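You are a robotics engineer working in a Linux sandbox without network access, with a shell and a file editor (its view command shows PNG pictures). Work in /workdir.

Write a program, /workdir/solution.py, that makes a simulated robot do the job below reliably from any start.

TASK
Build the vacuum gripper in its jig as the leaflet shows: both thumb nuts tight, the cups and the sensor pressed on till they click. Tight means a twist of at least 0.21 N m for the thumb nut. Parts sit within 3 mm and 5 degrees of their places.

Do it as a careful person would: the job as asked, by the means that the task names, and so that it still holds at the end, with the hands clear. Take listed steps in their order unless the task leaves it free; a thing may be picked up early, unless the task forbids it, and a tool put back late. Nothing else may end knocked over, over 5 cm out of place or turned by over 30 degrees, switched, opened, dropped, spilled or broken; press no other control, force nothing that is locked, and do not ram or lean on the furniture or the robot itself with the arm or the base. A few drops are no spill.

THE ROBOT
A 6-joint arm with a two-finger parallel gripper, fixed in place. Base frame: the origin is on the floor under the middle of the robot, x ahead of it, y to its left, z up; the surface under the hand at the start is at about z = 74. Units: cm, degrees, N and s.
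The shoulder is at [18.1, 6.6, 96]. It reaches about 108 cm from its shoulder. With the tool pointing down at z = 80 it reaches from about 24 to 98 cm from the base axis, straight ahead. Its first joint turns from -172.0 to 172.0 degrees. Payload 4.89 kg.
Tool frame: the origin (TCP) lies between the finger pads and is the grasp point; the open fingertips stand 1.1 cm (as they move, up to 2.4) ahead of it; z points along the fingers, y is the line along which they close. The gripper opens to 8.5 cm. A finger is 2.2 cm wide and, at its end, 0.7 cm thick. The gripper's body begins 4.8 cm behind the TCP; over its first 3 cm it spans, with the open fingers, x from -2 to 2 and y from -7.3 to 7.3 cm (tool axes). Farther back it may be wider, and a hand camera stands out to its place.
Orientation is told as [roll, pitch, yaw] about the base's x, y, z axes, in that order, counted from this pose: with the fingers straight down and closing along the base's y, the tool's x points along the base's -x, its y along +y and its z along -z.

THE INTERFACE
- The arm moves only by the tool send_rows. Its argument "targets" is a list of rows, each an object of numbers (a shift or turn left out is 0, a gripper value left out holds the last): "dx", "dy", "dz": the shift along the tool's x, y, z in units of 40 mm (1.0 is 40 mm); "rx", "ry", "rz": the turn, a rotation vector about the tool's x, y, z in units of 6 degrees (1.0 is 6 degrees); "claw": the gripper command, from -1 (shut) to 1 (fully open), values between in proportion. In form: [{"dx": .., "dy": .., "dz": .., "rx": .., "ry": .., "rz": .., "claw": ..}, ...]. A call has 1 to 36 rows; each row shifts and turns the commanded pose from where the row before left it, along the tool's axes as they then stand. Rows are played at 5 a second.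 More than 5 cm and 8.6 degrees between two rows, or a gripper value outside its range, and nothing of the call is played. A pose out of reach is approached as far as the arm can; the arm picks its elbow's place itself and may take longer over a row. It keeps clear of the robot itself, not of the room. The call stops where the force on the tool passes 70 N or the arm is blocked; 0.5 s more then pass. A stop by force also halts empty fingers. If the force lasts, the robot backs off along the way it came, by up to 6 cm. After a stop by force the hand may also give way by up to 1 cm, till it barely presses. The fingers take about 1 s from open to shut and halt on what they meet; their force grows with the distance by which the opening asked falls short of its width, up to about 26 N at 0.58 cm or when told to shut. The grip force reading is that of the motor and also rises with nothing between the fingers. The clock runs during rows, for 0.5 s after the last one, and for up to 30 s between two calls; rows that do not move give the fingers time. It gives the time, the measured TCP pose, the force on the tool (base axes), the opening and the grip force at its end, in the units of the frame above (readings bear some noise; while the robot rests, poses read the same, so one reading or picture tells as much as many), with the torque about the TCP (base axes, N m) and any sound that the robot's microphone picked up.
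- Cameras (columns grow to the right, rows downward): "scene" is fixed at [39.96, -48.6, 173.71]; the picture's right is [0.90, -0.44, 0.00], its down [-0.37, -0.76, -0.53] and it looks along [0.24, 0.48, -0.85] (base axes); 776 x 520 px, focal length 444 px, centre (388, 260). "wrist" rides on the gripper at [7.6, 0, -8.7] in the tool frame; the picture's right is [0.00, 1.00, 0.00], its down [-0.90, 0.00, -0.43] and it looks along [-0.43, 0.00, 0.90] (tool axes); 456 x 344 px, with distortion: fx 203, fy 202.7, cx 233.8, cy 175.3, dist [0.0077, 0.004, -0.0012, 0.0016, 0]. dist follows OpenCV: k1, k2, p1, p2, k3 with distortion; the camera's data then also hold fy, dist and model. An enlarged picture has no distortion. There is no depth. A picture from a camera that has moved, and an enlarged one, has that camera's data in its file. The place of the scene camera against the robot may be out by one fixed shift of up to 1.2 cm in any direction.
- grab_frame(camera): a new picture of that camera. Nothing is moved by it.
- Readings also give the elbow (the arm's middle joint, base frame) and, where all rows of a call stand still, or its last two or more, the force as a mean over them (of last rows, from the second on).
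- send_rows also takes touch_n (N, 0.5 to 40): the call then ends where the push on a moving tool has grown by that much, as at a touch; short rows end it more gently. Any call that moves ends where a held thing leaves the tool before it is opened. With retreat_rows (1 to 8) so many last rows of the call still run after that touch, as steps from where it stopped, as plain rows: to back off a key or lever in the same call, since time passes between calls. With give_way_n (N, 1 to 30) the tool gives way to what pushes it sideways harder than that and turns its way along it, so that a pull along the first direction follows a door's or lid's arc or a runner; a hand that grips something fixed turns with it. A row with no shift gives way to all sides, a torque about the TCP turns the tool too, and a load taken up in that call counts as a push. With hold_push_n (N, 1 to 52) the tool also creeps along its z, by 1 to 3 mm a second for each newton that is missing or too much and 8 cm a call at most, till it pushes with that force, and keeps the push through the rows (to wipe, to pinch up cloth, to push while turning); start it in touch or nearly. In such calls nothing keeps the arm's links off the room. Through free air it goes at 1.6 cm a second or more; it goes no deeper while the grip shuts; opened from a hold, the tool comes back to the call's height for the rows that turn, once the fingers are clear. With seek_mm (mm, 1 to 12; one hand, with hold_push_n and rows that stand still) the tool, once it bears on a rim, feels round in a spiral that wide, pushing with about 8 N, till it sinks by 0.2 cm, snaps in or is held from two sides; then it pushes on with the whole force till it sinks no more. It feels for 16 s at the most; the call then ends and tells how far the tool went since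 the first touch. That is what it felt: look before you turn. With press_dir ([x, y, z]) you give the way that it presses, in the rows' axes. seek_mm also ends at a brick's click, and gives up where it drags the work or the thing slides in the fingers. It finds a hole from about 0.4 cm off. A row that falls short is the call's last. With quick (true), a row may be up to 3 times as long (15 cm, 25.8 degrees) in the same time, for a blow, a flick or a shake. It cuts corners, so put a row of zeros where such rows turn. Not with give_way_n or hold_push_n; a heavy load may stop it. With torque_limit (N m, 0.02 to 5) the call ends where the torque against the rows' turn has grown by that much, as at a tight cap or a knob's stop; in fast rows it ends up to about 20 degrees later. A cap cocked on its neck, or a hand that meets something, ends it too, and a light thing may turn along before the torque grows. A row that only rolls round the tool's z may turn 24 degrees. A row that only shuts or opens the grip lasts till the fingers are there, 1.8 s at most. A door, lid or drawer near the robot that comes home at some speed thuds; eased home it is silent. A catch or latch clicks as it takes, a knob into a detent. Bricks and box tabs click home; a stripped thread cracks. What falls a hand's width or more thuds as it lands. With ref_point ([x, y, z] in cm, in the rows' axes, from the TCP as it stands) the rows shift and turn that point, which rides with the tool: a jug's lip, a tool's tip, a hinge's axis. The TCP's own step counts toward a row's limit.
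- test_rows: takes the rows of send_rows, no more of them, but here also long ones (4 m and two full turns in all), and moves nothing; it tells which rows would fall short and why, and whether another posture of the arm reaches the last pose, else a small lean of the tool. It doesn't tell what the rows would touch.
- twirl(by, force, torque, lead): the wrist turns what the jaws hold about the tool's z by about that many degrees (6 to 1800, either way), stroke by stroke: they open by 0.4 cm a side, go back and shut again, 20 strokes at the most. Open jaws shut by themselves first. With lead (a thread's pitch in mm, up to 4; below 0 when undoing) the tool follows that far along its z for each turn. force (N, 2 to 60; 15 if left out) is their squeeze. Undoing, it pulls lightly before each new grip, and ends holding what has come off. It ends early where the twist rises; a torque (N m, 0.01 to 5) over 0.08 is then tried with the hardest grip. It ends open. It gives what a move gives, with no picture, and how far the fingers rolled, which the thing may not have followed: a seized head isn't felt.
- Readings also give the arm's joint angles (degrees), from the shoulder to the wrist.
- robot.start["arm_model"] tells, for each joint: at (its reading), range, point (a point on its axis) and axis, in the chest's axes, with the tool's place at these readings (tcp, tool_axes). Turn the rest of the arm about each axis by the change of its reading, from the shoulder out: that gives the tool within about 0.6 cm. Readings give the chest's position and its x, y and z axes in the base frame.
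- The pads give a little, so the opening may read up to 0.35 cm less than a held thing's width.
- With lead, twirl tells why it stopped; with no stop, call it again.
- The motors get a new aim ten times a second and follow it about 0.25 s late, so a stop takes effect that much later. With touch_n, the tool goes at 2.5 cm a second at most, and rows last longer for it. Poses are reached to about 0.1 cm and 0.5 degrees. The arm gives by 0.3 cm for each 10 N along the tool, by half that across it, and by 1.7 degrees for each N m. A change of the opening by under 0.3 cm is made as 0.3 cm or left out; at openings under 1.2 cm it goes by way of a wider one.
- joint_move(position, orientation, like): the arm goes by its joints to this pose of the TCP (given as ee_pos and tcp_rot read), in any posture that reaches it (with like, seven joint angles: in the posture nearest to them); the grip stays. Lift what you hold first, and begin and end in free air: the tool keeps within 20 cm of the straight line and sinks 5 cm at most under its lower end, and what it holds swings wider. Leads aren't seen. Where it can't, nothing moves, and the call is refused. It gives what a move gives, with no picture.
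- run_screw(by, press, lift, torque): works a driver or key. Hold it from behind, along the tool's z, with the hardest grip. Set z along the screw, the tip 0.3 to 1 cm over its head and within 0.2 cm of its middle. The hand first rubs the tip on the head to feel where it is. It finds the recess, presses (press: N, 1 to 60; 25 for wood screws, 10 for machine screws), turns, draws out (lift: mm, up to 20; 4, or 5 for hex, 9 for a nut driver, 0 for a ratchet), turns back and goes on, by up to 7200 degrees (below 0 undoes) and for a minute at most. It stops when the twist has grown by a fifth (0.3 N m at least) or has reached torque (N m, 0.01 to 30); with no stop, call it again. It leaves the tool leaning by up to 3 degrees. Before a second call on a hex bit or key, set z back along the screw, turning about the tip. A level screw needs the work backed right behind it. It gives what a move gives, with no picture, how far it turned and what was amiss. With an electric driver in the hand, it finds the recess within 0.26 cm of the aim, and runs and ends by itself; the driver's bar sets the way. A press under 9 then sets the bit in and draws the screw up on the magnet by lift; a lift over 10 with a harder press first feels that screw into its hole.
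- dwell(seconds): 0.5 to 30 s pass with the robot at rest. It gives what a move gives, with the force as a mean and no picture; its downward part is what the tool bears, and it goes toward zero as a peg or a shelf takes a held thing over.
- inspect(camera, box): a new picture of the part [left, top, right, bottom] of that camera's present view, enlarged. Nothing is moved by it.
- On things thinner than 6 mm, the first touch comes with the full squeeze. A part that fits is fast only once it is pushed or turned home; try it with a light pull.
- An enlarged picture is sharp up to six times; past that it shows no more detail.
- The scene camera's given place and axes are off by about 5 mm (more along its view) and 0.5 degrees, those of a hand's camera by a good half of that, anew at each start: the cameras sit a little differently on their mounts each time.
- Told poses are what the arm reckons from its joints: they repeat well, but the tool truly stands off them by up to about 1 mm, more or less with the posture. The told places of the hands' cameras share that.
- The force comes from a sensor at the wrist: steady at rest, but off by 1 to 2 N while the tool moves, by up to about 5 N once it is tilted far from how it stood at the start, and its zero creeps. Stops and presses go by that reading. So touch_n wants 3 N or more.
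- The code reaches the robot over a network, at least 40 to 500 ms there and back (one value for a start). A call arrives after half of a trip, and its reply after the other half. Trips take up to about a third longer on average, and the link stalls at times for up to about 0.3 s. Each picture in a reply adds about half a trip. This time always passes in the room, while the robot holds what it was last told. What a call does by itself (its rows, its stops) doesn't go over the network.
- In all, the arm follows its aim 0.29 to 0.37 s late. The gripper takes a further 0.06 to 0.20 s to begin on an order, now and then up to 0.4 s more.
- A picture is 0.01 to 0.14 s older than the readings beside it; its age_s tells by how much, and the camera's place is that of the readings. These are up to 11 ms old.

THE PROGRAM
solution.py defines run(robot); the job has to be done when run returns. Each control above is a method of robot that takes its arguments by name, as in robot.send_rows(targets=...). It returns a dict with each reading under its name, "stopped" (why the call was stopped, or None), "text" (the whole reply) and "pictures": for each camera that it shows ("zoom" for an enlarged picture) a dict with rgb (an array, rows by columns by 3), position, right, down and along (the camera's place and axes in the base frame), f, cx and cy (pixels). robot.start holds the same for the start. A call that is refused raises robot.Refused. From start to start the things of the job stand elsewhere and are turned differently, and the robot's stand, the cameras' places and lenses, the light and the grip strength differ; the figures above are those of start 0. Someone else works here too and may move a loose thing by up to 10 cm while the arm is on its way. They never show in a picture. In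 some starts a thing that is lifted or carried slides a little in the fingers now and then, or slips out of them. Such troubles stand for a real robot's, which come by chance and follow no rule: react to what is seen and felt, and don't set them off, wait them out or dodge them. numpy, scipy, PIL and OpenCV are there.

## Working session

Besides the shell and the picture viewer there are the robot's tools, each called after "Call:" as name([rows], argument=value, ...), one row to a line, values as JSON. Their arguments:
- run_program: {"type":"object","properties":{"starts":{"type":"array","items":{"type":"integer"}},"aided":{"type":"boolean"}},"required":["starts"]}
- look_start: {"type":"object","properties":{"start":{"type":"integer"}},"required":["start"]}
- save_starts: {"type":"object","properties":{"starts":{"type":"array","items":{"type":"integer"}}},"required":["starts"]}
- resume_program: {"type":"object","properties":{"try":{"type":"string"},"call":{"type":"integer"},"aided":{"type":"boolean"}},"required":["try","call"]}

Start 0 reads:
time: 0.0
ee_pos: [40.62, -35.83, 110.22]
tcp_rot: [0.0, -0.1, 0.0]
contact_force: [0.0, 0.0, 0.0]
wrist_torque: [0.0, 0.0, 0.0]
width: 8.53
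gripper_force: 0.1
joint angles: [-61.6, -1.4, 0.0, 97.3, 95.9, 89.9, -61.7]
elbow: [6.11, 1.21, 138.49]
chest position: [0.01, 0.01, 96.01]
chest axes: [[1.0, 0.0, 0.0], [0.0, 1.0, 0.0], [0.0, 0.0, 1.0]]
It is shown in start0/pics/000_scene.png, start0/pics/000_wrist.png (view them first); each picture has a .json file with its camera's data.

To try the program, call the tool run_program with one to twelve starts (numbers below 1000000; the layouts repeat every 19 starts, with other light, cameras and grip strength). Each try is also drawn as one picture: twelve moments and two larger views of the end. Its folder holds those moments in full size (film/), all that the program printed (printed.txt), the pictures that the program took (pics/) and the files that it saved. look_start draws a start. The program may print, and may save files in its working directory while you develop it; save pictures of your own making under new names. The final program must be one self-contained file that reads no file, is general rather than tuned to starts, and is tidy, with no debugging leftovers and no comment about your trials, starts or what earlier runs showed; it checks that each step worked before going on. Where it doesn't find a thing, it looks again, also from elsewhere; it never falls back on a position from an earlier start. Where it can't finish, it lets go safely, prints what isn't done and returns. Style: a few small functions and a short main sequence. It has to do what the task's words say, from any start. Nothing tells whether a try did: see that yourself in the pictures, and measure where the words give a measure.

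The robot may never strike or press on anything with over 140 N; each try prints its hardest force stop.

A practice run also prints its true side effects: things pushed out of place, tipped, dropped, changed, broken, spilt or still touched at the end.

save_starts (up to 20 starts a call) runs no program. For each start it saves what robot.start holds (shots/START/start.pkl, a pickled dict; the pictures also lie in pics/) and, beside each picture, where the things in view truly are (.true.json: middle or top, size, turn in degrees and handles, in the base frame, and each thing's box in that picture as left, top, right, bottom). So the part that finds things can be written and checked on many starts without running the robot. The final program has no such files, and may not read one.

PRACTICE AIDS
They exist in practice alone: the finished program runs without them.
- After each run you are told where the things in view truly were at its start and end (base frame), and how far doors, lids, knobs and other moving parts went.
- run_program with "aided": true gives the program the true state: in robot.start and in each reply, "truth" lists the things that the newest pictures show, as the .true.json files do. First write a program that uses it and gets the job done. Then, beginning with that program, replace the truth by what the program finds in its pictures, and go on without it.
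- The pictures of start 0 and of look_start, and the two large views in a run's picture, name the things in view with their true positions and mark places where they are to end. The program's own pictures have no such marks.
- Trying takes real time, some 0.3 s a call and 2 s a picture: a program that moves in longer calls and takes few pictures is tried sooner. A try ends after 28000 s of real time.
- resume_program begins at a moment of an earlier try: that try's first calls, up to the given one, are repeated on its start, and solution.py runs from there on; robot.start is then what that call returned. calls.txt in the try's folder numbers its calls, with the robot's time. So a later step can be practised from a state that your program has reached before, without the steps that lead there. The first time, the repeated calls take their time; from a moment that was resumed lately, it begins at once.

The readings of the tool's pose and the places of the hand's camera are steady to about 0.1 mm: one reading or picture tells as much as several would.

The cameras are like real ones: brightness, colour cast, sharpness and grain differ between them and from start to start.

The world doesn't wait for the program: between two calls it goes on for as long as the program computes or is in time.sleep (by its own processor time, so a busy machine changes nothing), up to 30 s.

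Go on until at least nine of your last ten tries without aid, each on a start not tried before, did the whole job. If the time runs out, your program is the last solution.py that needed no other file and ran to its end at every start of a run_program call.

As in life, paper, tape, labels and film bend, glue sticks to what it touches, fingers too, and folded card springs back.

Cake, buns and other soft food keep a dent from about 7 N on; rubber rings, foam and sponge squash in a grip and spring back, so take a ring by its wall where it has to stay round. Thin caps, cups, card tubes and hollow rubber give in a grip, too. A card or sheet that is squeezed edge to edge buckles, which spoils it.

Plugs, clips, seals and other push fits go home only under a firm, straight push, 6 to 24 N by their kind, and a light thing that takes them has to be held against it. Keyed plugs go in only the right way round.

```bash
cd /workdir; ls -laR . | head -50; cat start0/pics/*.json; nproc; free -g
```

```text
.:
total 16
drwxr-xr-x  4 agent agent 4096 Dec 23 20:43 .
drwxr-xr-x 22 root  root  4096 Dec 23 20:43 ..
drwxr-xr-x  2 agent agent 4096 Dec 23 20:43 pics
drwxr-xr-x  3 agent agent 4096 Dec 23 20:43 start0

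./pics:
total 8
drwxr-xr-x 2 agent agent 4096 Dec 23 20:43 .
drwxr-xr-x 4 agent agent 4096 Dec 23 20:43 ..

./start0:
total 12
drwxr-xr-x 3 agent agent 4096 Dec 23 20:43 .
drwxr-xr-x 4 agent agent 4096 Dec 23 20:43 ..
drwxr-xr-x 2 agent agent 4096 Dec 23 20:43 pics

./start0/pics:
total 800
drwxr-xr-x 2 agent agent   4096 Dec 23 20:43 .
drwxr-xr-x 3 agent agent   4096 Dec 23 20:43 ..
-rw-r--r-- 1 agent agent    195 Jan  1  1970 000_scene.json
-rw-r--r-- 1 agent agent 571933 Jan  1  1970 000_scene.png
-rw-r--r-- 1 agent agent    270 Jan  1  1970 000_wrist.json
-rw-r--r-- 1 agent agent 226729 Jan  1  1970 000_wrist.png
{"position": [39.96, -48.6, 173.71], "right": [0.8977, -0.4407, 0.0], "down": [-0.3726, -0.759, -0.5339], "along": [0.2353, 0.4793, -0.8455], "f": 443.5, "cx": 388.0, "cy": 260.0, "age_s": 0.083}{"position": [33.0, -35.87, 118.85], "right": [-0.0005, 1.0, 0.0008], "down": [0.9022, 0.0001, 0.4313], "along": [0.4313, 0.0009, -0.9022], "f": 203.0, "cx": 233.8, "cy": 175.3, "fy": 202.7, "dist": [0.0077, 0.004, -0.0012, 0.0016, 0], "model": "radial", "age_s": 0.068}2
               total        used        free      shared  buff/cache   available
Mem:               3           0           3           0           0           3
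Swap:              0           0           0
```

View /workdir/start0/pics/000_scene.png

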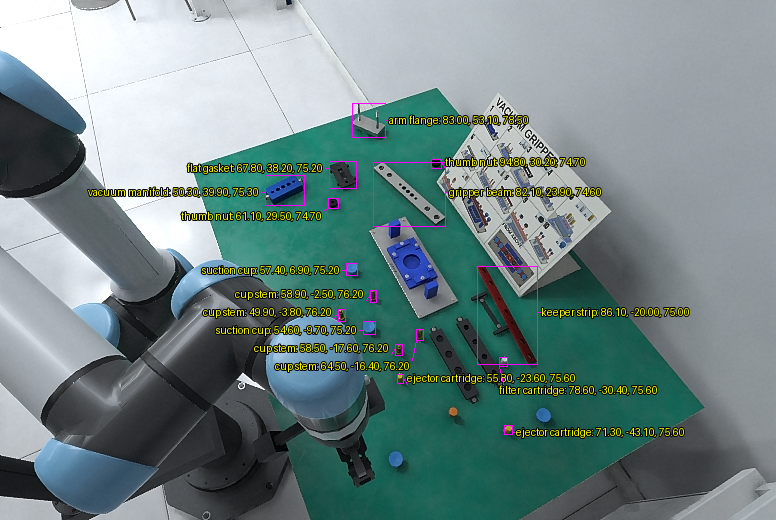

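View /workdir/start0/pics/000_wrist.png

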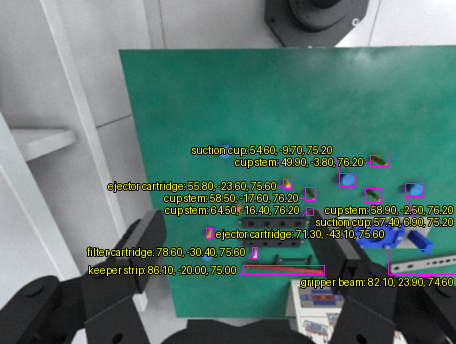

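Call:
save_starts(starts=[0,1,2,3,4,5,6,7,8,9,10,11,12,13,14,15,16,17,18])

```text
shots/0: start.pkl, pics/000_scene.true.json, pics/000_wrist.true.json
shots/1: start.pkl, pics/000_scene.true.json, pics/000_wrist.true.json
shots/2: start.pkl, pics/000_scene.true.json, pics/000_wrist.true.json
shots/3: start.pkl, pics/000_scene.true.json, pics/000_wrist.true.json
shots/4: start.pkl, pics/000_scene.true.json, pics/000_wrist.true.json
shots/5: start.pkl, pics/000_scene.true.json, pics/000_wrist.true.json
shots/6: start.pkl, pics/000_scene.true.json, pics/000_wrist.true.json
shots/7: start.pkl, pics/000_scene.true.json, pics/000_wrist.true.json
shots/8: start.pkl, pics/000_scene.true.json, pics/000_wrist.true.json
shots/9: start.pkl, pics/000_scene.true.json, pics/000_wrist.true.json
shots/10: start.pkl, pics/000_scene.true.json, pics/000_wrist.true.json
shots/11: start.pkl, pics/000_scene.true.json, pics/000_wrist.true.json
shots/12: start.pkl, pics/000_scene.true.json, pics/000_wrist.true.json
shots/13: start.pkl, pics/000_scene.true.json, pics/000_wrist.true.json
shots/14: start.pkl, pics/000_scene.true.json, pics/000_wrist.true.json
shots/15: start.pkl, pics/000_scene.true.json, pics/000_wrist.true.json
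shots/16: start.pkl, pics/000_scene.true.json, pics/000_wrist.true.json
shots/17: start.pkl, pics/000_scene.true.json, pics/000_wrist.true.json
shots/18: start.pkl, pics/000_scene.true.json, pics/000_wrist.true.json
```

```bash
cd /workdir; cat > solution.py <<'E'
import pickle
def run(robot):
    print(robot.start.keys())
    print(robot.start['text'])
    print(robot.start['arm_model'])
    print(robot.start.get('truth'))
    print(dir(robot))
    r=robot.inspect(camera='scene',box=[430,85,620,305])
    print(r['text'])
    r=robot.inspect(camera='scene',box=[350,200,480,330])
    r=robot.inspect(camera='scene',box=[420,260,550,410])
    r=robot.inspect(camera='scene',box=[255,95,455,235])
    r=robot.inspect(camera='scene',box=[325,255,435,390])
E
python3 -c "import cv2,numpy,scipy;print(cv2.__version__,numpy.__version__,scipy.__version__)"; pip list 2>/dev/null
```

```text
4.12.0 2.3.5 1.16.1
```

Call:
run_program(starts=[0], aided=true)

```text
start 0: the program ran to its end; ended at 2 s after 5 calls; force stops 0; side effects: none; picture: runs/002_start0/film.png
truly, at the start (base frame, cm): arm flange middle [83.0, 53.1, 78.5], turned -57.0 degrees; flat gasket middle [67.8, 38.2, 75.2], turned -91.0 degrees; vacuum manifold middle [50.3, 39.9, 75.3], turned 9.0 degrees; gripper beam middle [82.1, 23.9, 74.6], turned -76.0 degrees; keeper strip middle [86.1, -20.0, 75.0], turned -96.0 degrees; ejector cartridge middle [55.8, -23.6, 75.6], turned -86.0 degrees; filter cartridge middle [78.6, -30.4, 75.6], turned 50.0 degrees; ejector cartridge middle [71.3, -43.1, 75.6], turned -24.0 degrees; cup stem middle [58.5, -17.6, 76.2], turned 134.0 degrees; cup stem middle [49.9, -3.8, 76.2], turned 125.0 degrees; cup stem middle [58.9, -2.5, 76.2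], turned 120.0 degrees; cup stem middle [64.5, -16.4, 76.2], turned 166.0 degrees; thumb nut middle [61.1, 29.5, 74.7], turned 34.0 degrees; thumb nut middle [94.8, 30.2, 74.7], turned -153.0 degrees; suction cup middle [57.4, 6.9, 75.2], turned -80.0 degrees; suction cup middle [54.6, -9.7, 75.2], turned 81.0 degrees
truly, at the end (base frame, cm): arm flange middle [83.0, 53.1, 78.5], turned -57.0 degrees; flat gasket middle [67.8, 38.2, 75.2], turned -91.0 degrees; vacuum manifold middle [50.3, 39.9, 75.3], turned 9.0 degrees; gripper beam middle [82.1, 23.9, 74.6], turned -76.0 degrees; keeper strip middle [86.1, -20.0, 75.0], turned -96.0 degrees; ejector cartridge middle [55.8, -23.6, 75.6], turned -86.0 degrees; filter cartridge middle [78.6, -30.4, 75.6], turned 50.0 degrees; ejector cartridge middle [71.3, -43.1, 75.6], turned -24.0 degrees; cup stem middle [58.5, -17.6, 76.2], turned 134.0 degrees; cup stem middle [49.9, -3.8, 76.2], turned 125.0 degrees; cup stem middle [58.9, -2.5, 76.2], turned 120.0 degrees; cup stem middle [64.5, -16.4, 76.2], turned 166.0 degrees; thumb nut middle [61.1, 29.5, 74.7], turned 34.0 degrees; thumb nut middle [94.8, 30.2, 74.7], turned -153.0 degrees; suction cup middle [57.4, 6.9, 75.2], turned -80.0 degrees; suction cup middle [54.6, -9.7, 75.2], turned 81.0 degrees
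flat gasket', 'centre': [67.8, 38.2, 75.2], 'size': [9.6, 4.8, 0.3], 'yaw': -91.0, 'tilt': 0, 'foot_top_z': [75.0, 75.3]}, {'name': 'vacuum manifold', 'centre': [50.3, 39.9, 75.3], 'size': [11.8, 4.8, 2.6], 'yaw': 9.0, 'tilt': 0, 'foot_top_z': [74.0, 76.6]}, {'name': 'gripper beam', 'centre': [82.1, 23.9, 74.6], 'size': [27.0, 3.6, 1.2], 'yaw': -76.0, 'tilt': 0, 'foot_top_z': [74.0, 75.2]}, {'name': 'keeper strip', 'centre': [86.1, -20.0, 75.0], 'size': [27.0, 2.8, 0.6], 'yaw': -96.0, 'tilt': 34, 'foot_top_z': [74.0, 76.1]}, {'name': 'ejector cartridge', 'centre': [55.8, -23.6, 75.6], 'size': [1.2, 1.2, 3.1], 'yaw': -86.0, 'tilt': 0, 'foot_top_z': [74.0, 77.1]}, {'name': 'filter cartridge', 'centre': [78.6, -30.4, 75.6], 'size': [1.2, 1.2, 3.1], 'yaw': 50.0, 'tilt': 0, 'foot_top_z': [74.0, 77.1]}, {'name': 'ejector cartridge', 'centre': [71.3, -43.1, 75.6], 'size': [1.2, 1.2, 3.1], 'yaw': -24.0, 'tilt': 0, 'foot_top_z': [74.0, 77.1]}, {'name': 'cup stem', 'centre': [58.5, -17.6, 76.2], 'size': [1.6, 1.6, 4.4], 'yaw': 134.0, 'tilt': 0, 'foot_top_z': [74.0, 78.3]}, {'name': 'cup stem', 'centre': [49.9, -3.8, 76.2], 'size': [1.6, 1.6, 4.4], 'yaw': 125.0, 'tilt': 0, 'foot_top_z': [74.0, 78.3]}, {'name': 'cup stem', 'centre': [58.9, -2.5, 76.2], 'size': [1.6, 1.6, 4.4], 'yaw': 120.0, 'tilt': 0, 'foot_top_z': [74.0, 78.3]}, {'name': 'cup stem', 'centre': [64.5, -16.4, 76.2], 'size': [1.6, 1.6, 4.4], 'yaw': 166.0, 'tilt': 0, 'foot_top_z': [74.0, 78.3]}, {'name': 'thumb nut', 'centre': [61.1, 29.5, 74.7], 'size': [2.8, 2.8, 1.5], 'yaw': 34.0, 'tilt': 0, 'foot_top_z': [74.0, 75.5]}, {'name': 'thumb nut', 'centre': [94.8, 30.2, 74.7], 'size': [2.8, 2.8, 1.5], 'yaw': -153.0, 'tilt': 0, 'foot_top_z': [74.0, 75.5]}, {'name': 'suction cup', 'centre': [57.4, 6.9, 75.2], 'size': [2.7, 2.7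, 2.4], 'yaw': -80.0, 'tilt': 0, 'foot_top_z': [74.0, 76.4]}, {'name': 'suction cup', 'centre': [54.6, -9.7, 75.2], 'size': [2.7, 2.7, 2.4], 'yaw': 81.0, 'tilt': 0, 'foot_top_z': [74.0, 76.4]}]
['Refused', '__class__', '__delattr__', '__dict__', '__dir__', '__doc__', '__eq__', '__firstlineno__', '__format__', '__ge__', '__getattr__', '__getattribute__', '__getstate__', '__gt__', '__hash__', '__init__', '__init_subclass__', '__le__', '__lt__', '__module__', '__ne__', '__new__', '__reduce__', '__reduce_ex__', '__repr__', '__setattr__', '__sizeof__', '__static_attributes__', '__str__', '__subclasshook__', '__weakref__', '_answer', '_n', 'start']
2.36 times; it has an f, cx and cy of its own
```

```bash
cd /workdir; ls -R runs/002_start0; cat runs/002_start0/printed.txt | cut -c1-3000; cat runs/002_start0/calls.txt; cat shots/0/pics/000_scene.true.json | python3 -m json.tool | head -80
```

```text
runs/002_start0:
calls.txt
film
film.png
pics
printed.txt
solution.py

runs/002_start0/film:
00_0s.png
01_0s.png
02_0s.png
03_0s.png
04_0s.png
05_0s.png
06_2s.png
07_2s.png
08_2s.png
09_2s.png
10_2s.png
11_2s.png

runs/002_start0/pics:
000_scene.json
000_scene.png
000_wrist.json
000_wrist.png
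001_zoom.json
001_zoom.png
002_zoom.json
002_zoom.png
003_zoom.json
003_zoom.png
004_zoom.json
004_zoom.png
005_zoom.json
005_zoom.png
dict_keys(['stopped', 'text', 'time', 'ee_pos', 'tcp_rot', 'contact_force', 'wrist_torque', 'width', 'gripper_force', 'joint angles', 'elbow', 'chest position', 'chest axes', 'truth', 'pictures', 'arm_model'])
time: 0.0
ee_pos: [40.62, -35.83, 110.22]
tcp_rot: [0.0, -0.1, 0.0]
contact_force: [0.0, 0.0, 0.0]
wrist_torque: [0.0, 0.0, 0.0]
width: 8.53
gripper_force: 0.1
joint angles: [-61.6, -1.4, 0.0, 97.3, 95.9, 89.9, -61.7]
elbow: [6.11, 1.21, 138.49]
chest position: [0.01, 0.01, 96.01]
chest axes: [[1.0, 0.0, 0.0], [0.0, 1.0, 0.0], [0.0, 0.0, 1.0]]
{'at': [-61.65, -1.37, 0.0, 97.31, 95.93, 89.93, -61.69], 'range': [[-170.0, 170.0], [-95.0, 112.0], [0.0, 0.0], [2.0, 164.0], [-66.0, 273.0], [-170.0, 170.0], [-175.0, 175.0]], 'point': [[6.0, 0.0, 0.0], [18.14, 6.55, 0.0], [18.14, 6.55, 0.0], [6.13, 1.23, 42.49], [24.65, -33.08, 38.43], [35.82, -27.05, 38.43], [40.58, -35.85, 28.43]], 'axis': [[0.0, 0.0, 1.0], [0.88, 0.4749, 0.0], [0.0, 0.0, 0.0], [0.88, 0.4749, 0.0], [-0.88, -0.4749, 0.0], [-0.4749, 0.88, 0.0002], [0.0009, 0.0007, -1.0]], 'slides': [False, False, False, False, False, False, False], 'tcp': [40.6, -35.84, 14.22], 'tool_axes': [[-1.0, -0.0007, -0.0009], [-0.0007, 1.0, 0.0007], [0.0009, 0.0007, -1.0]]}
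[{'name': 'arm flange', 'centre': [83.0, 53.1, 78.5], 'size': [9.6, 4.8, 8.9], 'yaw': -57.0, 'tilt': 0, 'foot_top_z': [74.0, 82.9]}, {'name': 'flat gasket', 'centre': [67.8, 38.2, 75.2], 'size': [9.6, 4.8, 0.3], 'yaw': -91.0, 'tilt': 0, 'foot_top_z': [75.0, 75.3]}, {'name': 'vacuum manifold', 'centre': [50.3, 39.9, 75.3], 'size': [11.8, 4.8, 2.6], 'yaw': 9.0, 'tilt': 0, 'foot_top_z': [74.0, 76.6]}, {'name': 'gripper beam', 'centre': [82.1, 23.9, 74.6], 'size': [27.0, 3.6, 1.2], 'yaw': -76.0, 'tilt': 0, 'foot_top_z': [74.0, 75.2]}, {'name': 'keeper strip', 'centre': [86.1, -20.0, 75.0], 'size': [27.0, 2.8, 0.6], 'yaw': -96.0, 'tilt': 34, 'foot_top_z': [74.0, 76.1]}, {'name': 'ejector cartridge', 'centre': [55.8, -23.6, 75.6], 'size': [1.2, 1.2, 3.1], 'yaw': -86.0, 'tilt': 0, 'foot_top_z': [74.0, 77.1]}, {'name': 'filter cartridge', 'centre': [78.6, -30.4, 75.6], 'size': [1.2, 1.2, 3.1], 'yaw': 50.0, 'tilt': 0, 'foot_top_z': [74.0, 77.1]}, {'name': 'ejector cartridge', 'centre': [71.3, -43.1, 75.6], 'size': [1.2, 1.2, 3.1], 'yaw': -24.0, 'tilt': 0, 'foot_top_z': [74.0, 77.1]}, {'name': 'cup stem', 'centre': [58.5, -17.6, 76.2], 'size': [1.6, 1.6, 4.4], 'yaw': 134.0, 'tilt': 0, 'foot_top_z': [74.0, 78.3]}, {'name': 'cup stem', 'centre': [49.9, -3.8, 76.2], 'size': [1.6, 1.6, 4.4], 'yaw': 125.0, 'tilt': 0, 'foot_top_z': [74.0, 78.3]}, {'name': 'cup stem', 'centre': [58.9, -2.5, 76.2], 'size': [1.6, 1.6, 4.4], 'yaw': 120.0, 'tilt': 0, 'foot_top_z': [74.0, 78.3]}, {'name': 'cup stem', 'centre': [64.5, -16.4, 76.2], 'size': [1.6, 1.6, 4.4], 'yaw': 166.0, 'tilt': 0, 'foot_top_z': [74.0, 78.3]}, {'name': 'thumb nut', 'centre': [61.1, 29.5, 74.7], 'size': [2.8, 2.8, 1.5], 'yaw': 34.0, 'tilt': 0, 'foot_top_z': [74.0, 75.5]}, {'name': 'thumb nut', 'centre': [94.8, 30.2, 74.7], 'size':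 [2.8, 2.8, 1.5], 'yaw': -153.0, 'tilt': 0, 'foot_top_z': [74.0, 75.5]}, {'name': 'suction cup', 'centre': [57.4, 6.9, 75.2], 'size': [2.7, 2.7, 2.4], 'yaw': -80.0, 'tilt': 0, 'foot_top_z': [74.0, 76.4]}, {'name': 'suction cup', 'centre': [54.6, -9.7, 75.2], 'size': [2.7, 2.7, 2.4], 'yaw': 81.0, 'tilt': 0, 'foot_top_z': [74.0, 76.4]}]
['Refused', '__class__', '__delattr__', '__dict__', '__dir__', '__doc__', '__eq__', '__firstlineno__', '__format__', '__ge__', '__getattr__', '__getattribute__', '__getstate__', '__gt__', '__hash__', '__init__', '__init_subclass__', '__le__', '__lt__', '__module__', '__ne__', '__new__', '__reduce__', '__reduce_ex__', '__repr__', '__setattr__', '__sizeof__', '__static_attributes__', '__str__', '__subclasshook__', '__weakref__', '_answer', '_n', 'start']
2.36 times; it has an f, cx and cy of its own
1 0.2 s inspect
2 0.7 s inspect
3 1.2 s inspect
4 1.6 s inspect
5 2.1 s inspect
{
    "time_s": 0.0,
    "things": [
        {
            "name": "arm flange",
            "centre": [
                83.0,
                53.1,
                78.5
            ],
            "size": [
                9.6,
                4.8,
                8.9
            ],
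            "yaw": -57.0,
            "tilt": 0,
            "foot_top_z": [
                74.0,
                82.9
            ],
            "box": [
                352,
                103,
                385,
                137
            ]
        },
        {
            "name": "flat gasket",
            "centre": [
                67.8,
                38.2,
                75.2
            ],
            "size": [
                9.6,
                4.8,
                0.3
            ],
            "yaw": -91.0,
            "tilt": 0,
            "foot_top_z": [
                75.0,
                75.3
            ],
            "box": [
                329,
                161,
                356,
                188
            ]
        },
        {
            "name": "vacuum manifold",
            "centre": [
                50.3,
                39.9,
                75.3
            ],
            "size": [
                11.8,
                4.8,
                2.6
            ],
            "yaw": 9.0,
            "tilt": 0,
            "foot_top_z": [
                74.0,
                76.6
            ],
            "box": [
                265,
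                175,
                304,
                205
            ]
        },
        {
            "name": "gripper beam",
```

View /workdir/runs/002_start0/film.png

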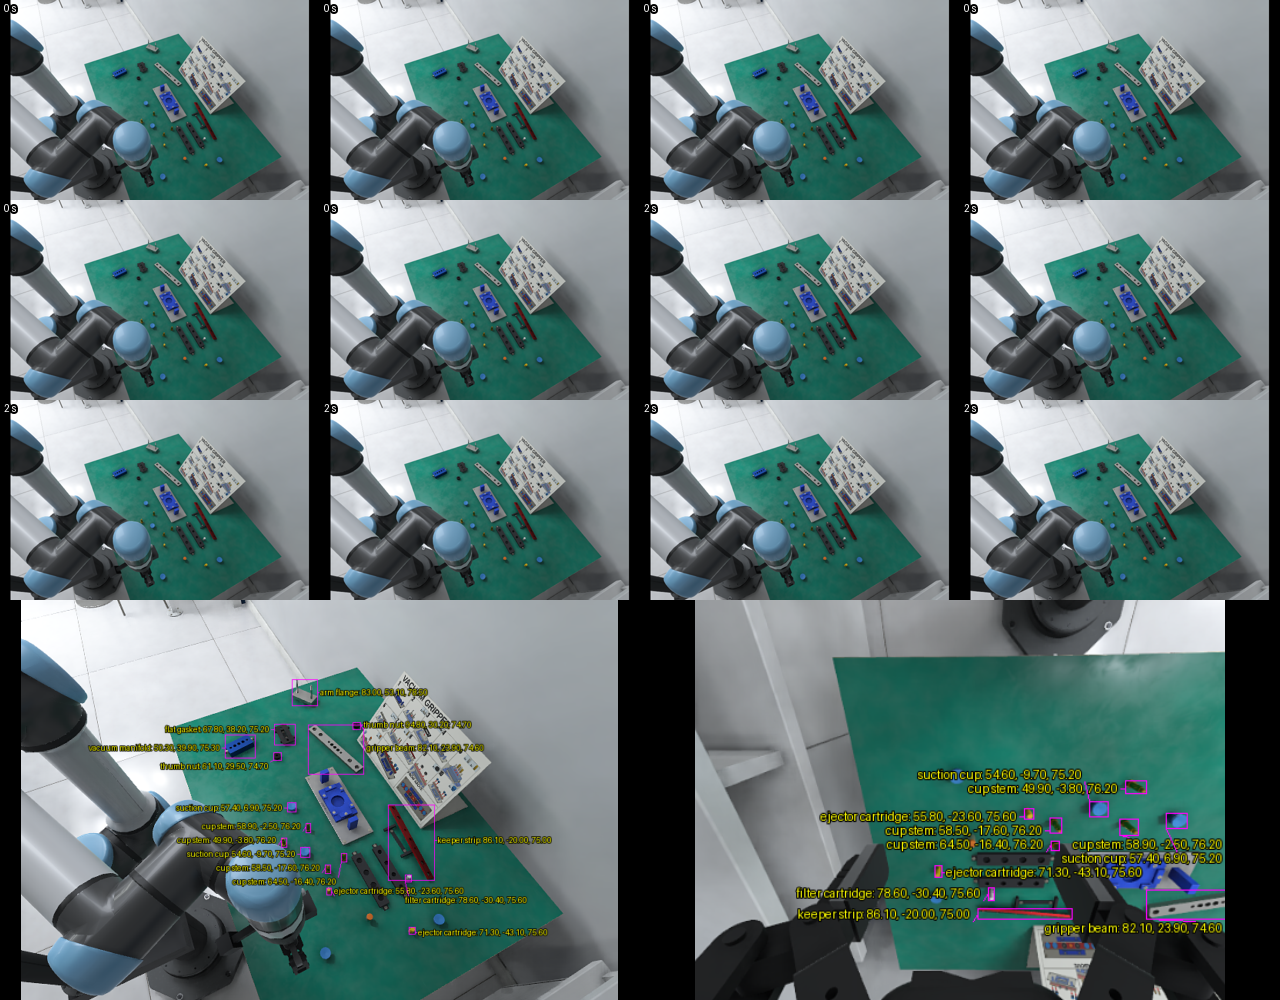

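View /workdir/runs/002_start0/pics/001_zoom.png

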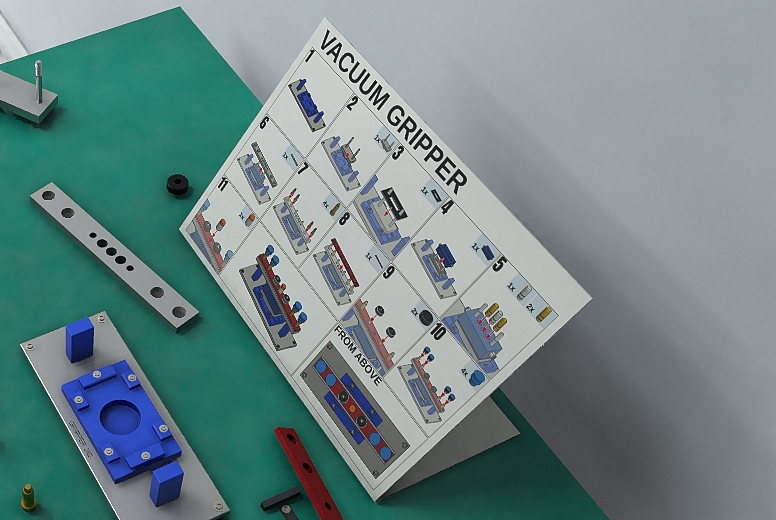

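View /workdir/runs/002_start0/pics/002_zoom.png

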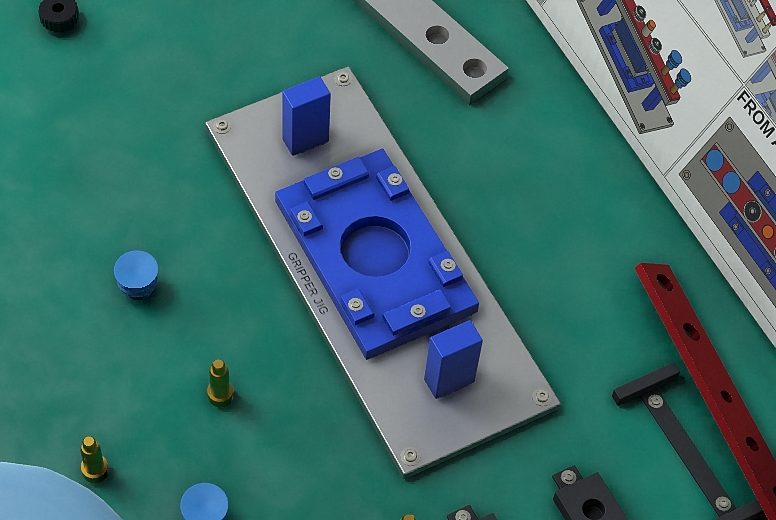

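View /workdir/runs/002_start0/pics/003_zoom.png

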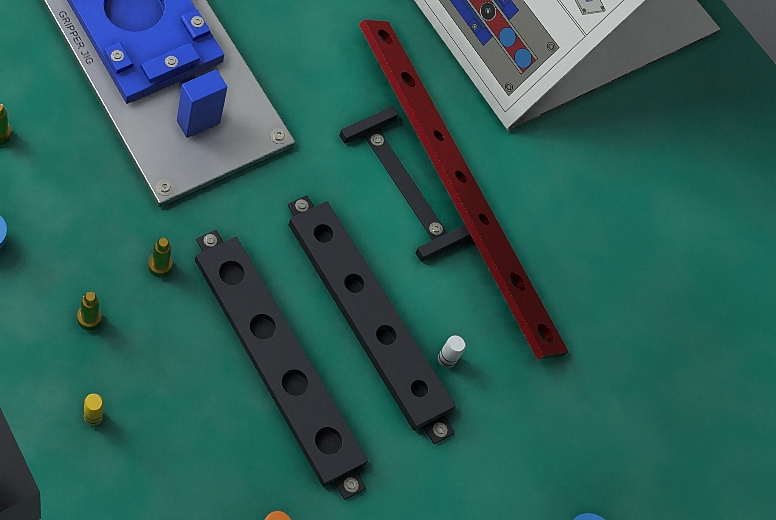

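View /workdir/runs/002_start0/pics/004_zoom.png

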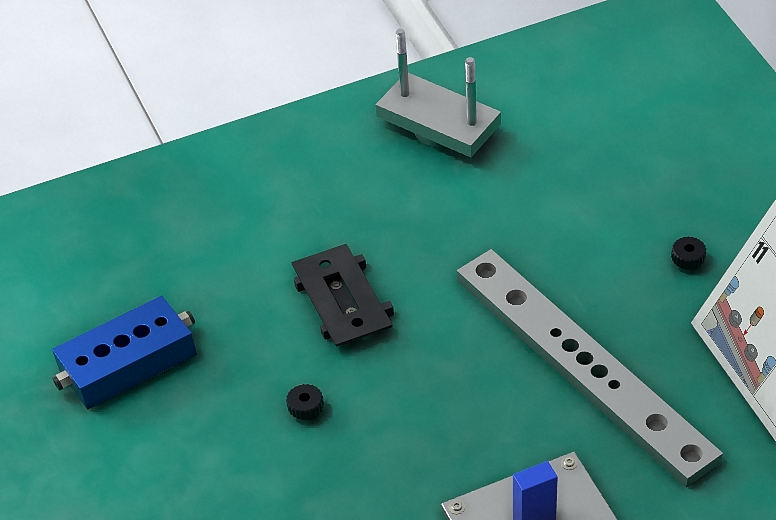

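```bash
cd /workdir; cat > solution.py <<'E'
def run(robot):
    for y in (85,150,215):
        for x in (430,510):
            robot.inspect(camera='scene',box=[x,y,x+129,y+87])
E
python3 - <<'E'
import json,cv2,numpy as np
for s in range(19):
    t=json.load(open(f'shots/{s}/pics/000_scene.true.json'))
    print(s,[k for k in t.keys()],len(t['things']))
    print('   ','; '.join(f"{x['name']} {x['centre']} y{x['yaw']:.0f} t{x['tilt']}" for x in t['things']))
E
```

```text
0 ['time_s', 'things'] 16
    arm flange [83.0, 53.1, 78.5] y-57 t0; flat gasket [67.8, 38.2, 75.2] y-91 t0; vacuum manifold [50.3, 39.9, 75.3] y9 t0; gripper beam [82.1, 23.9, 74.6] y-76 t0; keeper strip [86.1, -20.0, 75.0] y-96 t34; ejector cartridge [55.8, -23.6, 75.6] y-86 t0; filter cartridge [78.6, -30.4, 75.6] y50 t0; ejector cartridge [71.3, -43.1, 75.6] y-24 t0; cup stem [58.5, -17.6, 76.2] y134 t0; cup stem [49.9, -3.8, 76.2] y125 t0; cup stem [58.9, -2.5, 76.2] y120 t0; cup stem [64.5, -16.4, 76.2] y166 t0; thumb nut [61.1, 29.5, 74.7] y34 t0; thumb nut [94.8, 30.2, 74.7] y-153 t0; suction cup [57.4, 6.9, 75.2] y-80 t0; suction cup [54.6, -9.7, 75.2] y81 t0
1 ['time_s', 'things'] 16
    arm flange [49.3, -2.0, 78.5] y131 t0; flat gasket [67.9, 37.9, 75.2] y-89 t0; vacuum manifold [64.3, 24.1, 75.3] y-4 t0; gripper beam [82.2, 21.3, 74.6] y-93 t0; keeper strip [83.0, -18.5, 75.3] y-90 t0; ejector cartridge [41.6, -10.1, 75.6] y-5 t0; filter cartridge [78.5, -17.1, 75.6] y96 t0; ejector cartridge [68.3, -27.5, 75.9] y-40 t0; cup stem [54.0, -12.5, 76.2] y124 t0; cup stem [75.9, -46.2, 76.2] y-77 t0; cup stem [60.7, 9.9, 76.2] y-168 t0; cup stem [56.2, -16.6, 76.2] y-116 t0; thumb nut [74.3, 28.5, 74.7] y155 t0; thumb nut [73.4, 47.2, 74.7] y-3 t0; suction cup [51.0, -25.5, 75.2] y112 t0; suction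 cup [63.3, -27.3, 75.2] y-103 t0
2 ['time_s', 'things'] 16
    arm flange [53.0, -1.5, 78.5] y167 t0; flat gasket [63.0, 18.5, 75.2] y-90 t0; vacuum manifold [67.6, 4.7, 75.3] y-41 t0; gripper beam [79.4, 8.9, 74.6] y92 t0; keeper strip [80.0, -38.4, 75.3] y-87 t0; ejector cartridge [57.8, -34.9, 75.6] y23 t0; filter cartridge [73.4, -27.0, 75.6] y135 t0; ejector cartridge [46.7, -36.8, 75.6] y-47 t0; cup stem [46.5, -41.3, 76.2] y-68 t0; cup stem [59.3, -65.2, 76.2] y-88 t0; cup stem [82.5, -20.3, 76.2] y-45 t0; cup stem [45.6, -20.1, 76.2] y37 t0; thumb nut [82.4, 29.2, 74.7] y-57 t0; thumb nut [67.9, 29.3, 74.7] y140 t0; suction cup [74.4, -62.7, 75.2] y35 t0; suction cup [57.5, -12.2, 75.2] y-63 t0
3 ['time_s', 'things'] 16
    arm flange [77.7, 42.9, 78.5] y19 t0; flat gasket [68.0, 28.5, 75.2] y-90 t0; vacuum manifold [44.7, 11.3, 75.3] y-110 t0; gripper beam [91.9, 21.5, 74.6] y-106 t0; keeper strip [83.6, -28.2, 75.3] y-81 t0; ejector cartridge [52.9, -9.1, 75.6] y-90 t0; filter cartridge [61.8, -45.6, 75.6] y84 t0; ejector cartridge [55.6, -35.1, 75.6] y-120 t0; cup stem [73.9, -55.5, 76.2] y96 t0; cup stem [57.7, -47.5, 76.2] y133 t0; cup stem [72.1, -41.6, 76.2] y-80 t0; cup stem [57.0, -30.0, 76.2] y-18 t0; thumb nut [62.4, 0.5, 74.7] y-109 t0; thumb nut [52.7, 1.7, 74.7] y-126 t0; suction cup [44.5, -33.7, 75.2] y-70 t0; suction cup [60.1, -17.8, 75.2] y-24 t0
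4 ['time_s', 'things'] 16
    arm flange [63.8, 5.2, 78.5] y8 t0; flat gasket [73.2, 48.3, 75.2] y-93 t0; vacuum manifold [51.5, 10.6, 75.3] y-78 t0; gripper beam [86.4, 37.5, 74.6] y-175 t0; keeper strip [89.8, -9.7, 75.3] y-89 t0; ejector cartridge [61.0, -26.7, 75.6] y-106 t0; filter cartridge [85.5, -1.5, 75.6] y70 t0; ejector cartridge [85.5, 22.6, 75.6] y-141 t0; cup stem [91.7, 7.5, 76.2] y-163 t0; cup stem [67.1, -8.0, 76.2] y168 t0; cup stem [58.0, -8.6, 76.2] y-4 t0; cup stem [59.8, -20.8, 76.2] y105 t0; thumb nut [82.6, 49.5, 74.7] y-171 t0; thumb nut [62.6, 39.2, 74.7] y34 t0; suction cup [65.6, -24.8, 75.2] y-71 t0; suction cup [53.4, -0.4, 75.2] y-2 t0
5 ['time_s', 'things'] 16
    arm flange [83.9, 52.2, 78.5] y127 t0; flat gasket [72.9, 48.1, 75.2] y-85 t0; vacuum manifold [89.2, 41.5, 75.3] y171 t0; gripper beam [88.9, 20.6, 74.6] y-83 t0; keeper strip [88.0, -8.5, 75.3] y-90 t0; ejector cartridge [99.0, -14.1, 75.6] y-32 t0; filter cartridge [63.7, 14.7, 75.6] y-76 t0; ejector cartridge [70.5, -5.0, 75.6] y-16 t0; cup stem [76.9, -22.2, 76.2] y-21 t0; cup stem [92.9, -15.4, 76.2] y10 t0; cup stem [77.1, -13.5, 76.2] y-51 t0; cup stem [53.2, -3.8, 76.2] y37 t0; thumb nut [66.6, 20.9, 74.7] y-161 t0; thumb nut [58.8, 31.2, 74.7] y-28 t0; suction cup [64.1, 2.4, 75.2] y43 t0; suction cup [50.5, -17.2, 75.2] y107 t0
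6 ['time_s', 'things'] 16
    arm flange [72.8, 8.6, 78.5] y-119 t0; flat gasket [78.0, 33.5, 75.2] y-90 t0; vacuum manifold [68.6, 20.8, 75.3] y145 t0; gripper beam [89.5, 18.3, 74.6] y-78 t0; keeper strip [94.9, -23.8, 75.3] y-96 t0; ejector cartridge [69.2, -12.0, 75.6] y103 t0; filter cartridge [64.5, -24.7, 75.6] y31 t0; ejector cartridge [59.8, -21.2, 75.6] y25 t0; cup stem [75.9, -28.9, 76.2] y15 t0; cup stem [71.1, -20.2, 76.2] y166 t0; cup stem [62.3, -13.3, 76.2] y154 t0; cup stem [79.3, -43.6, 76.2] y-162 t0; thumb nut [81.0, 46.9, 74.7] y79 t0; thumb nut [79.1, 22.7, 74.7] y-45 t0; suction cup [64.9, -6.3, 75.2] y-135 t0; suction cup [64.3, -0.7, 75.2] y-78 t0
7 ['time_s', 'things'] 16
    arm flange [66.9, 18.9, 78.5] y-102 t0; flat gasket [68.0, 33.5, 75.2] y-90 t0; vacuum manifold [56.2, 6.1, 75.3] y168 t0; gripper beam [88.1, 30.4, 74.6] y1 t0; keeper strip [85.7, -25.2, 75.0] y-94 t32; ejector cartridge [69.7, -19.8, 74.8] y155 t97; filter cartridge [64.9, -39.4, 75.6] y104 t0; ejector cartridge [62.7, -31.6, 75.6] y85 t0; cup stem [85.3, 11.3, 76.2] y40 t0; cup stem [80.7, -11.8, 76.2] y0 t0; cup stem [60.3, -4.2, 76.2] y-14 t0; cup stem [87.5, 5.4, 76.2] y-136 t0; thumb nut [85.0, 38.0, 74.7] y-26 t0; thumb nut [61.3, 40.9, 74.7] y-136 t0; suction cup [56.0, -17.9, 75.2] y168 t0; suction cup [58.4, -8.0, 75.2] y-180 t0
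8 ['time_s', 'things'] 16
    arm flange [59.7, 17.5, 78.5] y34 t0; flat gasket [67.6, 29.3, 75.2] y-90 t0; vacuum manifold [58.3, -11.1, 75.3] y95 t0; gripper beam [85.4, 7.3, 74.6] y86 t0; keeper strip [84.1, -28.6, 75.3] y-93 t0; ejector cartridge [49.7, -41.8, 75.6] y-38 t0; filter cartridge [57.7, -21.6, 75.6] y-67 t0; ejector cartridge [52.4, -15.1, 75.6] y21 t0; cup stem [50.1, -3.5, 76.2] y-71 t0; cup stem [84.4, -11.4, 76.2] y18 t0; cup stem [49.2, -20.5, 76.2] y-86 t0; cup stem [55.2, -37.2, 76.2] y46 t0; thumb nut [60.5, 8.6, 74.7] y94 t0; thumb nut [94.3, 32.1, 74.7] y79 t0; suction cup [73.4, -53.0, 75.2] y-11 t0; suction cup [72.1, -48.1, 75.2] y179 t0
9 ['time_s', 'things'] 16
    arm flange [58.1, 2.6, 78.5] y-39 t0; flat gasket [68.1, 28.0, 75.2] y-87 t0; vacuum manifold [87.7, 34.1, 75.3] y145 t0; gripper beam [79.0, 8.1, 74.6] y-59 t0; keeper strip [83.8, -28.7, 75.3] y-91 t0; ejector cartridge [61.2, -19.6, 75.6] y-154 t0; filter cartridge [62.4, -27.2, 75.6] y-23 t0; ejector cartridge [59.7, -42.2, 75.6] y57 t0; cup stem [56.1, -28.3, 76.2] y-112 t0; cup stem [93.2, -38.8, 76.2] y-111 t0; cup stem [56.1, -12.1, 76.2] y-46 t0; cup stem [53.9, -18.7, 76.2] y109 t0; thumb nut [62.8, 16.8, 74.7] y72 t0; thumb nut [56.4, 22.8, 74.7] y141 t0; suction cup [62.5, -10.2, 75.2] y-44 t0; suction cup [70.1, -53.8, 75.2] y-45 t0
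10 ['time_s', 'things'] 16
    arm flange [62.8, 31.8, 78.5] y67 t0; flat gasket [73.0, 38.5, 75.2] y-90 t0; vacuum manifold [61.2, 17.5, 75.3] y131 t0; gripper beam [88.3, 25.3, 74.6] y-73 t0; keeper strip [88.0, -20.6, 75.3] y-91 t0; ejector cartridge [75.8, -22.3, 75.6] y-165 t0; filter cartridge [56.4, -10.2, 75.6] y-176 t0; ejector cartridge [77.8, -15.7, 75.6] y-142 t0; cup stem [69.3, -15.0, 76.2] y154 t0; cup stem [88.4, 0.9, 76.2] y70 t0; cup stem [70.3, -7.6, 76.2] y36 t0; cup stem [74.1, -40.8, 76.2] y-176 t0; thumb nut [86.7, 7.8, 74.7] y31 t0; thumb nut [70.1, 48.5, 74.7] y-84 t0; suction cup [58.9, 5.8, 75.2] y177 t0; suction cup [56.5, -20.0, 75.2] y-142 t0
11 ['time_s', 'things'] 16
    arm flange [77.4, 2.8, 78.5] y-161 t0; flat gasket [83.0, 43.5, 75.2] y-90 t0; vacuum manifold [72.1, 24.7, 75.3] y-156 t0; gripper beam [94.4, 34.2, 74.6] y-70 t0; keeper strip [98.0, -13.5, 75.3] y-90 t0; ejector cartridge [73.8, -26.9, 75.6] y121 t0; filter cartridge [86.7, -33.2, 75.6] y-50 t0; ejector cartridge [65.2, -8.9, 75.6] y91 t0; cup stem [72.5, -4.0, 76.2] y49 t0; cup stem [62.0, -22.6, 76.2] y-179 t0; cup stem [88.2, -8.4, 76.2] y-166 t0; cup stem [71.0, -14.1, 76.2] y163 t0; thumb nut [66.3, 4.3, 74.7] y-82 t0; thumb nut [70.3, 33.1, 74.7] y111 t0; suction cup [59.1, -16.4, 75.2] y106 t0; suction cup [63.7, 10.9, 75.2] y-149 t0
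12 ['time_s', 'things'] 16
    arm flange [53.8, 18.5, 78.5] y-109 t0; flat gasket [77.5, 34.0, 75.2] y-89 t0; vacuum manifold [74.8, 47.9, 75.3] y17 t0; gripper beam [91.6, 13.1, 74.6] y86 t0; keeper strip [93.5, -28.6, 75.3] y-87 t0; ejector cartridge [72.9, -38.9, 75.6] y135 t0; filter cartridge [51.7, -23.6, 75.6] y100 t0; ejector cartridge [80.7, -45.2, 75.6] y-155 t0; cup stem [65.0, 2.6, 76.2] y-39 t0; cup stem [69.8, -16.7, 76.2] y-86 t0; cup stem [63.7, -23.4, 76.2] y158 t0; cup stem [74.7, -23.9, 76.2] y30 t0; thumb nut [72.6, -1.5, 74.7] y-145 t0; thumb nut [84.9, 35.7, 74.7] y-6 t0; suction cup [87.0, -19.8, 75.2] y-95 t0; suction cup [80.8, -49.3, 75.2] y-172 t0
13 ['time_s', 'things'] 16
    arm flange [66.0, 5.2, 78.5] y-86 t0; flat gasket [77.7, 38.2, 75.2] y-91 t0; vacuum manifold [83.0, 25.1, 75.3] y-102 t0; gripper beam [92.0, 23.8, 74.6] y-86 t0; keeper strip [92.2, -19.8, 75.3] y-87 t0; ejector cartridge [77.9, -39.2, 75.6] y-91 t0; filter cartridge [86.5, -40.8, 75.6] y179 t0; ejector cartridge [58.3, -9.0, 75.6] y-74 t0; cup stem [60.1, -4.4, 76.2] y96 t0; cup stem [84.1, -13.5, 76.2] y83 t0; cup stem [72.0, -14.7, 76.2] y150 t0; cup stem [68.5, -10.5, 76.2] y19 t0; thumb nut [69.7, 17.6, 74.7] y-25 t0; thumb nut [66.7, 27.4, 74.7] y-14 t0; suction cup [55.7, -38.7, 75.2] y-73 t0; suction cup [60.1, 2.6, 75.2] y74 t0
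14 ['time_s', 'things'] 16
    arm flange [59.8, 1.9, 78.5] y111 t0; flat gasket [68.3, 44.1, 75.2] y-85 t0; vacuum manifold [55.2, 13.8, 75.3] y21 t0; gripper beam [88.5, 42.5, 74.6] y-82 t0; keeper strip [83.0, -13.5, 75.3] y-90 t0; ejector cartridge [88.7, -22.4, 75.6] y-52 t0; filter cartridge [86.7, -27.5, 75.6] y-6 t0; ejector cartridge [65.1, -9.9, 75.6] y-179 t0; cup stem [64.4, 17.6, 76.2] y14 t0; cup stem [77.8, -25.1, 76.2] y135 t0; cup stem [41.3, -13.3, 76.2] y41 t0; cup stem [92.5, -23.2, 76.2] y122 t0; thumb nut [57.7, 49.2, 74.7] y-77 t0; thumb nut [73.0, 56.2, 74.7] y-47 t0; suction cup [83.3, 12.0, 75.2] y108 t0; suction cup [58.9, -26.5, 75.2] y155 t0
15 ['time_s', 'things'] 16
    arm flange [60.7, 30.4, 78.5] y-109 t0; flat gasket [73.3, 34.1, 75.2] y-97 t0; vacuum manifold [64.0, 18.0, 75.3] y170 t0; gripper beam [87.3, 19.1, 74.6] y-84 t0; keeper strip [89.4, -22.2, 75.3] y-93 t0; ejector cartridge [86.7, -45.0, 75.6] y115 t0; filter cartridge [69.8, -20.0, 75.6] y57 t0; ejector cartridge [85.6, -3.1, 75.6] y159 t0; cup stem [66.3, -1.5, 76.2] y-43 t0; cup stem [65.1, -18.7, 76.2] y-21 t0; cup stem [74.7, -44.5, 76.2] y156 t0; cup stem [68.5, -6.4, 76.2] y-174 t0; thumb nut [64.9, 4.5, 74.7] y148 t0; thumb nut [97.4, 28.7, 74.7] y88 t0; suction cup [67.5, -31.4, 75.2] y55 t0; suction cup [51.7, -21.9, 75.2] y-64 t0
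16 ['time_s', 'things'] 16
    arm flange [48.9, 15.6, 78.5] y-65 t0; flat gasket [68.0, 38.5, 75.2] y-90 t0; vacuum manifold [86.0, 46.3, 75.3] y-19 t0; gripper beam [83.6, 17.4, 74.6] y-90 t0; keeper strip [83.0, -18.5, 75.3] y-90 t0; ejector cartridge [62.7, -25.0, 75.6] y-22 t0; filter cartridge [53.5, -7.4, 75.6] y-83 t0; ejector cartridge [78.6, -13.3, 75.6] y-173 t0; cup stem [61.1, -12.0, 76.2] y-63 t0; cup stem [84.8, -0.3, 76.2] y124 t0; cup stem [61.3, -16.9, 76.2] y56 t0; cup stem [52.1, -32.9, 76.2] y129 t0; thumb nut [74.5, 29.0, 74.7] y167 t0; thumb nut [64.3, 50.9, 74.7] y-27 t0; suction cup [60.7, 4.2, 75.2] y-116 t0; suction cup [50.3, -2.9, 75.2] y27 t0
17 ['time_s', 'things'] 16
    arm flange [53.8, 26.4, 78.5] y-25 t0; flat gasket [73.0, 43.5, 75.2] y-90 t0; vacuum manifold [76.6, 30.8, 75.3] y-99 t0; gripper beam [87.3, 33.5, 74.6] y-86 t0; keeper strip [88.3, -15.0, 75.3] y-89 t0; ejector cartridge [92.8, -14.2, 75.6] y84 t0; filter cartridge [76.7, -39.6, 75.6] y-158 t0; ejector cartridge [83.5, -22.3, 75.6] y-141 t0; cup stem [54.9, -29.3, 76.2] y135 t0; cup stem [68.7, -10.9, 76.2] y-81 t0; cup stem [64.8, 1.5, 76.2] y-116 t0; cup stem [64.5, -3.3, 76.2] y-117 t0; thumb nut [65.2, 11.5, 74.7] y-50 t0; thumb nut [102.0, 29.2, 74.7] y-110 t0; suction cup [52.8, -20.5, 75.2] y112 t0; suction cup [69.2, 6.3, 75.2] y-99 t0
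18 ['time_s', 'things'] 16
    arm flange [70.9, 55.0, 78.5] y-163 t0; flat gasket [73.3, 42.8, 75.2] y-86 t0; vacuum manifold [52.5, 20.3, 75.3] y93 t0; gripper beam [83.0, 38.8, 74.6] y96 t0; keeper strip [86.6, -19.5, 75.3] y-95 t4; ejector cartridge [94.7, -21.9, 75.6] y-91 t0; filter cartridge [68.1, -31.6, 75.6] y-16 t0; ejector cartridge [83.8, -37.6, 75.6] y52 t0; cup stem [60.7, 23.0, 76.2] y-75 t0; cup stem [91.1, 4.9, 76.2] y-147 t0; cup stem [67.9, -6.6, 76.2] y-32 t0; cup stem [57.2, -6.4, 76.2] y97 t0; thumb nut [101.7, 32.9, 74.7] y-119 t0; thumb nut [65.8, 25.4, 74.7] y-29 t0; suction cup [69.0, -13.7, 75.2] y-177 t0; suction cup [64.1, 7.9, 75.2] y-140 t0
```

Call:
run_program(starts=[0])

```text
start 0: the program ran to its end; ended at 3 s after 6 calls; force stops 0; side effects: none; picture: runs/003_start0/film.png
truly, at the start (base frame, cm): arm flange middle [83.0, 53.1, 78.5], turned -57.0 degrees; flat gasket middle [67.8, 38.2, 75.2], turned -91.0 degrees; vacuum manifold middle [50.3, 39.9, 75.3], turned 9.0 degrees; gripper beam middle [82.1, 23.9, 74.6], turned -76.0 degrees; keeper strip middle [86.1, -20.0, 75.0], turned -96.0 degrees; ejector cartridge middle [55.8, -23.6, 75.6], turned -86.0 degrees; filter cartridge middle [78.6, -30.4, 75.6], turned 50.0 degrees; ejector cartridge middle [71.3, -43.1, 75.6], turned -24.0 degrees; cup stem middle [58.5, -17.6, 76.2], turned 134.0 degrees; cup stem middle [49.9, -3.8, 76.2], turned 125.0 degrees; cup stem middle [58.9, -2.5, 76.2], turned 120.0 degrees; cup stem middle [64.5, -16.4, 76.2], turned 166.0 degrees; thumb nut middle [61.1, 29.5, 74.7], turned 34.0 degrees; thumb nut middle [94.8, 30.2, 74.7], turned -153.0 degrees; suction cup middle [57.4, 6.9, 75.2], turned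 -80.0 degrees; suction cup middle [54.6, -9.7, 75.2], turned 81.0 degrees
truly, at the end (base frame, cm): arm flange middle [83.0, 53.1, 78.5], turned -57.0 degrees; flat gasket middle [67.8, 38.2, 75.2], turned -91.0 degrees; vacuum manifold middle [50.3, 39.9, 75.3], turned 9.0 degrees; gripper beam middle [82.1, 23.9, 74.6], turned -76.0 degrees; keeper strip middle [86.1, -20.0, 75.0], turned -96.0 degrees; ejector cartridge middle [55.8, -23.6, 75.6], turned -86.0 degrees; filter cartridge middle [78.6, -30.4, 75.6], turned 50.0 degrees; ejector cartridge middle [71.3, -43.1, 75.6], turned -24.0 degrees; cup stem middle [58.5, -17.6, 76.2], turned 134.0 degrees; cup stem middle [49.9, -3.8, 76.2], turned 125.0 degrees; cup stem middle [58.9, -2.5, 76.2], turned 120.0 degrees; cup stem middle [64.5, -16.4, 76.2], turned 166.0 degrees; thumb nut middle [61.1, 29.5, 74.7], turned 34.0 degrees; thumb nut middle [94.8, 30.2, 74.7], turned -153.0 degrees; suction cup middle [57.4, 6.9, 75.2], turned -80.0 degrees; suction cup middle [54.6, -9.7, 75.2], turned 81.0 degrees
```

```bash
cd /workdir; mkdir -p tmp; cat > tmp/leaf.py <<'E'
import json,cv2,numpy as np,glob
base=json.load(open('runs/003_start0/pics/000_scene.json'))
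z1=json.load(open('runs/002_start0/pics/001_zoom.json'))
print(z1)
def K(c):
    R=np.array([c['right'],c['down'],c['along']])
    return np.array([[c['f'],0,c['cx']],[0,c['f'],c['cy']],[0,0,1]])@R
src=np.float32([[325,16],[593,298],[377,503],[178,232]])
W,H=2400,1700
Hm=cv2.getPerspectiveTransform(np.float32([[0,0],[W,0],[W,H],[0,H]]),src)
out=np.zeros((H,W,3),np.uint8)
for f in sorted(glob.glob('runs/003_start0/pics/*zoom.png')):
    c=json.load(open(f[:-3]+'json'));im=cv2.imread(f)
    M=K(c)@np.linalg.inv(K(z1))@Hm
    w=cv2.warpPerspective(im,M,(W,H),flags=cv2.WARP_INVERSE_MAP|cv2.INTER_CUBIC)
    m=cv2.warpPerspective(np.ones(im.shape[:2],np.uint8),M,(W,H),flags=cv2.WARP_INVERSE_MAP|cv2.INTER_NEAREST)
    m=cv2.erode(m,np.ones((9,9)))
    out[m>0]=w[m>0]
cv2.imwrite('tmp/leaf.png',cv2.resize(out,None,fx=.7,fy=.7,interpolation=cv2.INTER_AREA))
cv2.imwrite('tmp/leaf_full.png',out)
E
python3 tmp/leaf.py
```

```text
{'position': [39.96, -48.6, 173.71], 'right': [0.8977, -0.4407, 0.0], 'down': [-0.3726, -0.759, -0.5339], 'along': [0.2353, 0.4793, -0.8455], 'f': 1048.3, 'cx': 64.2, 'cy': 413.6, 'age_s': 0.077}
```

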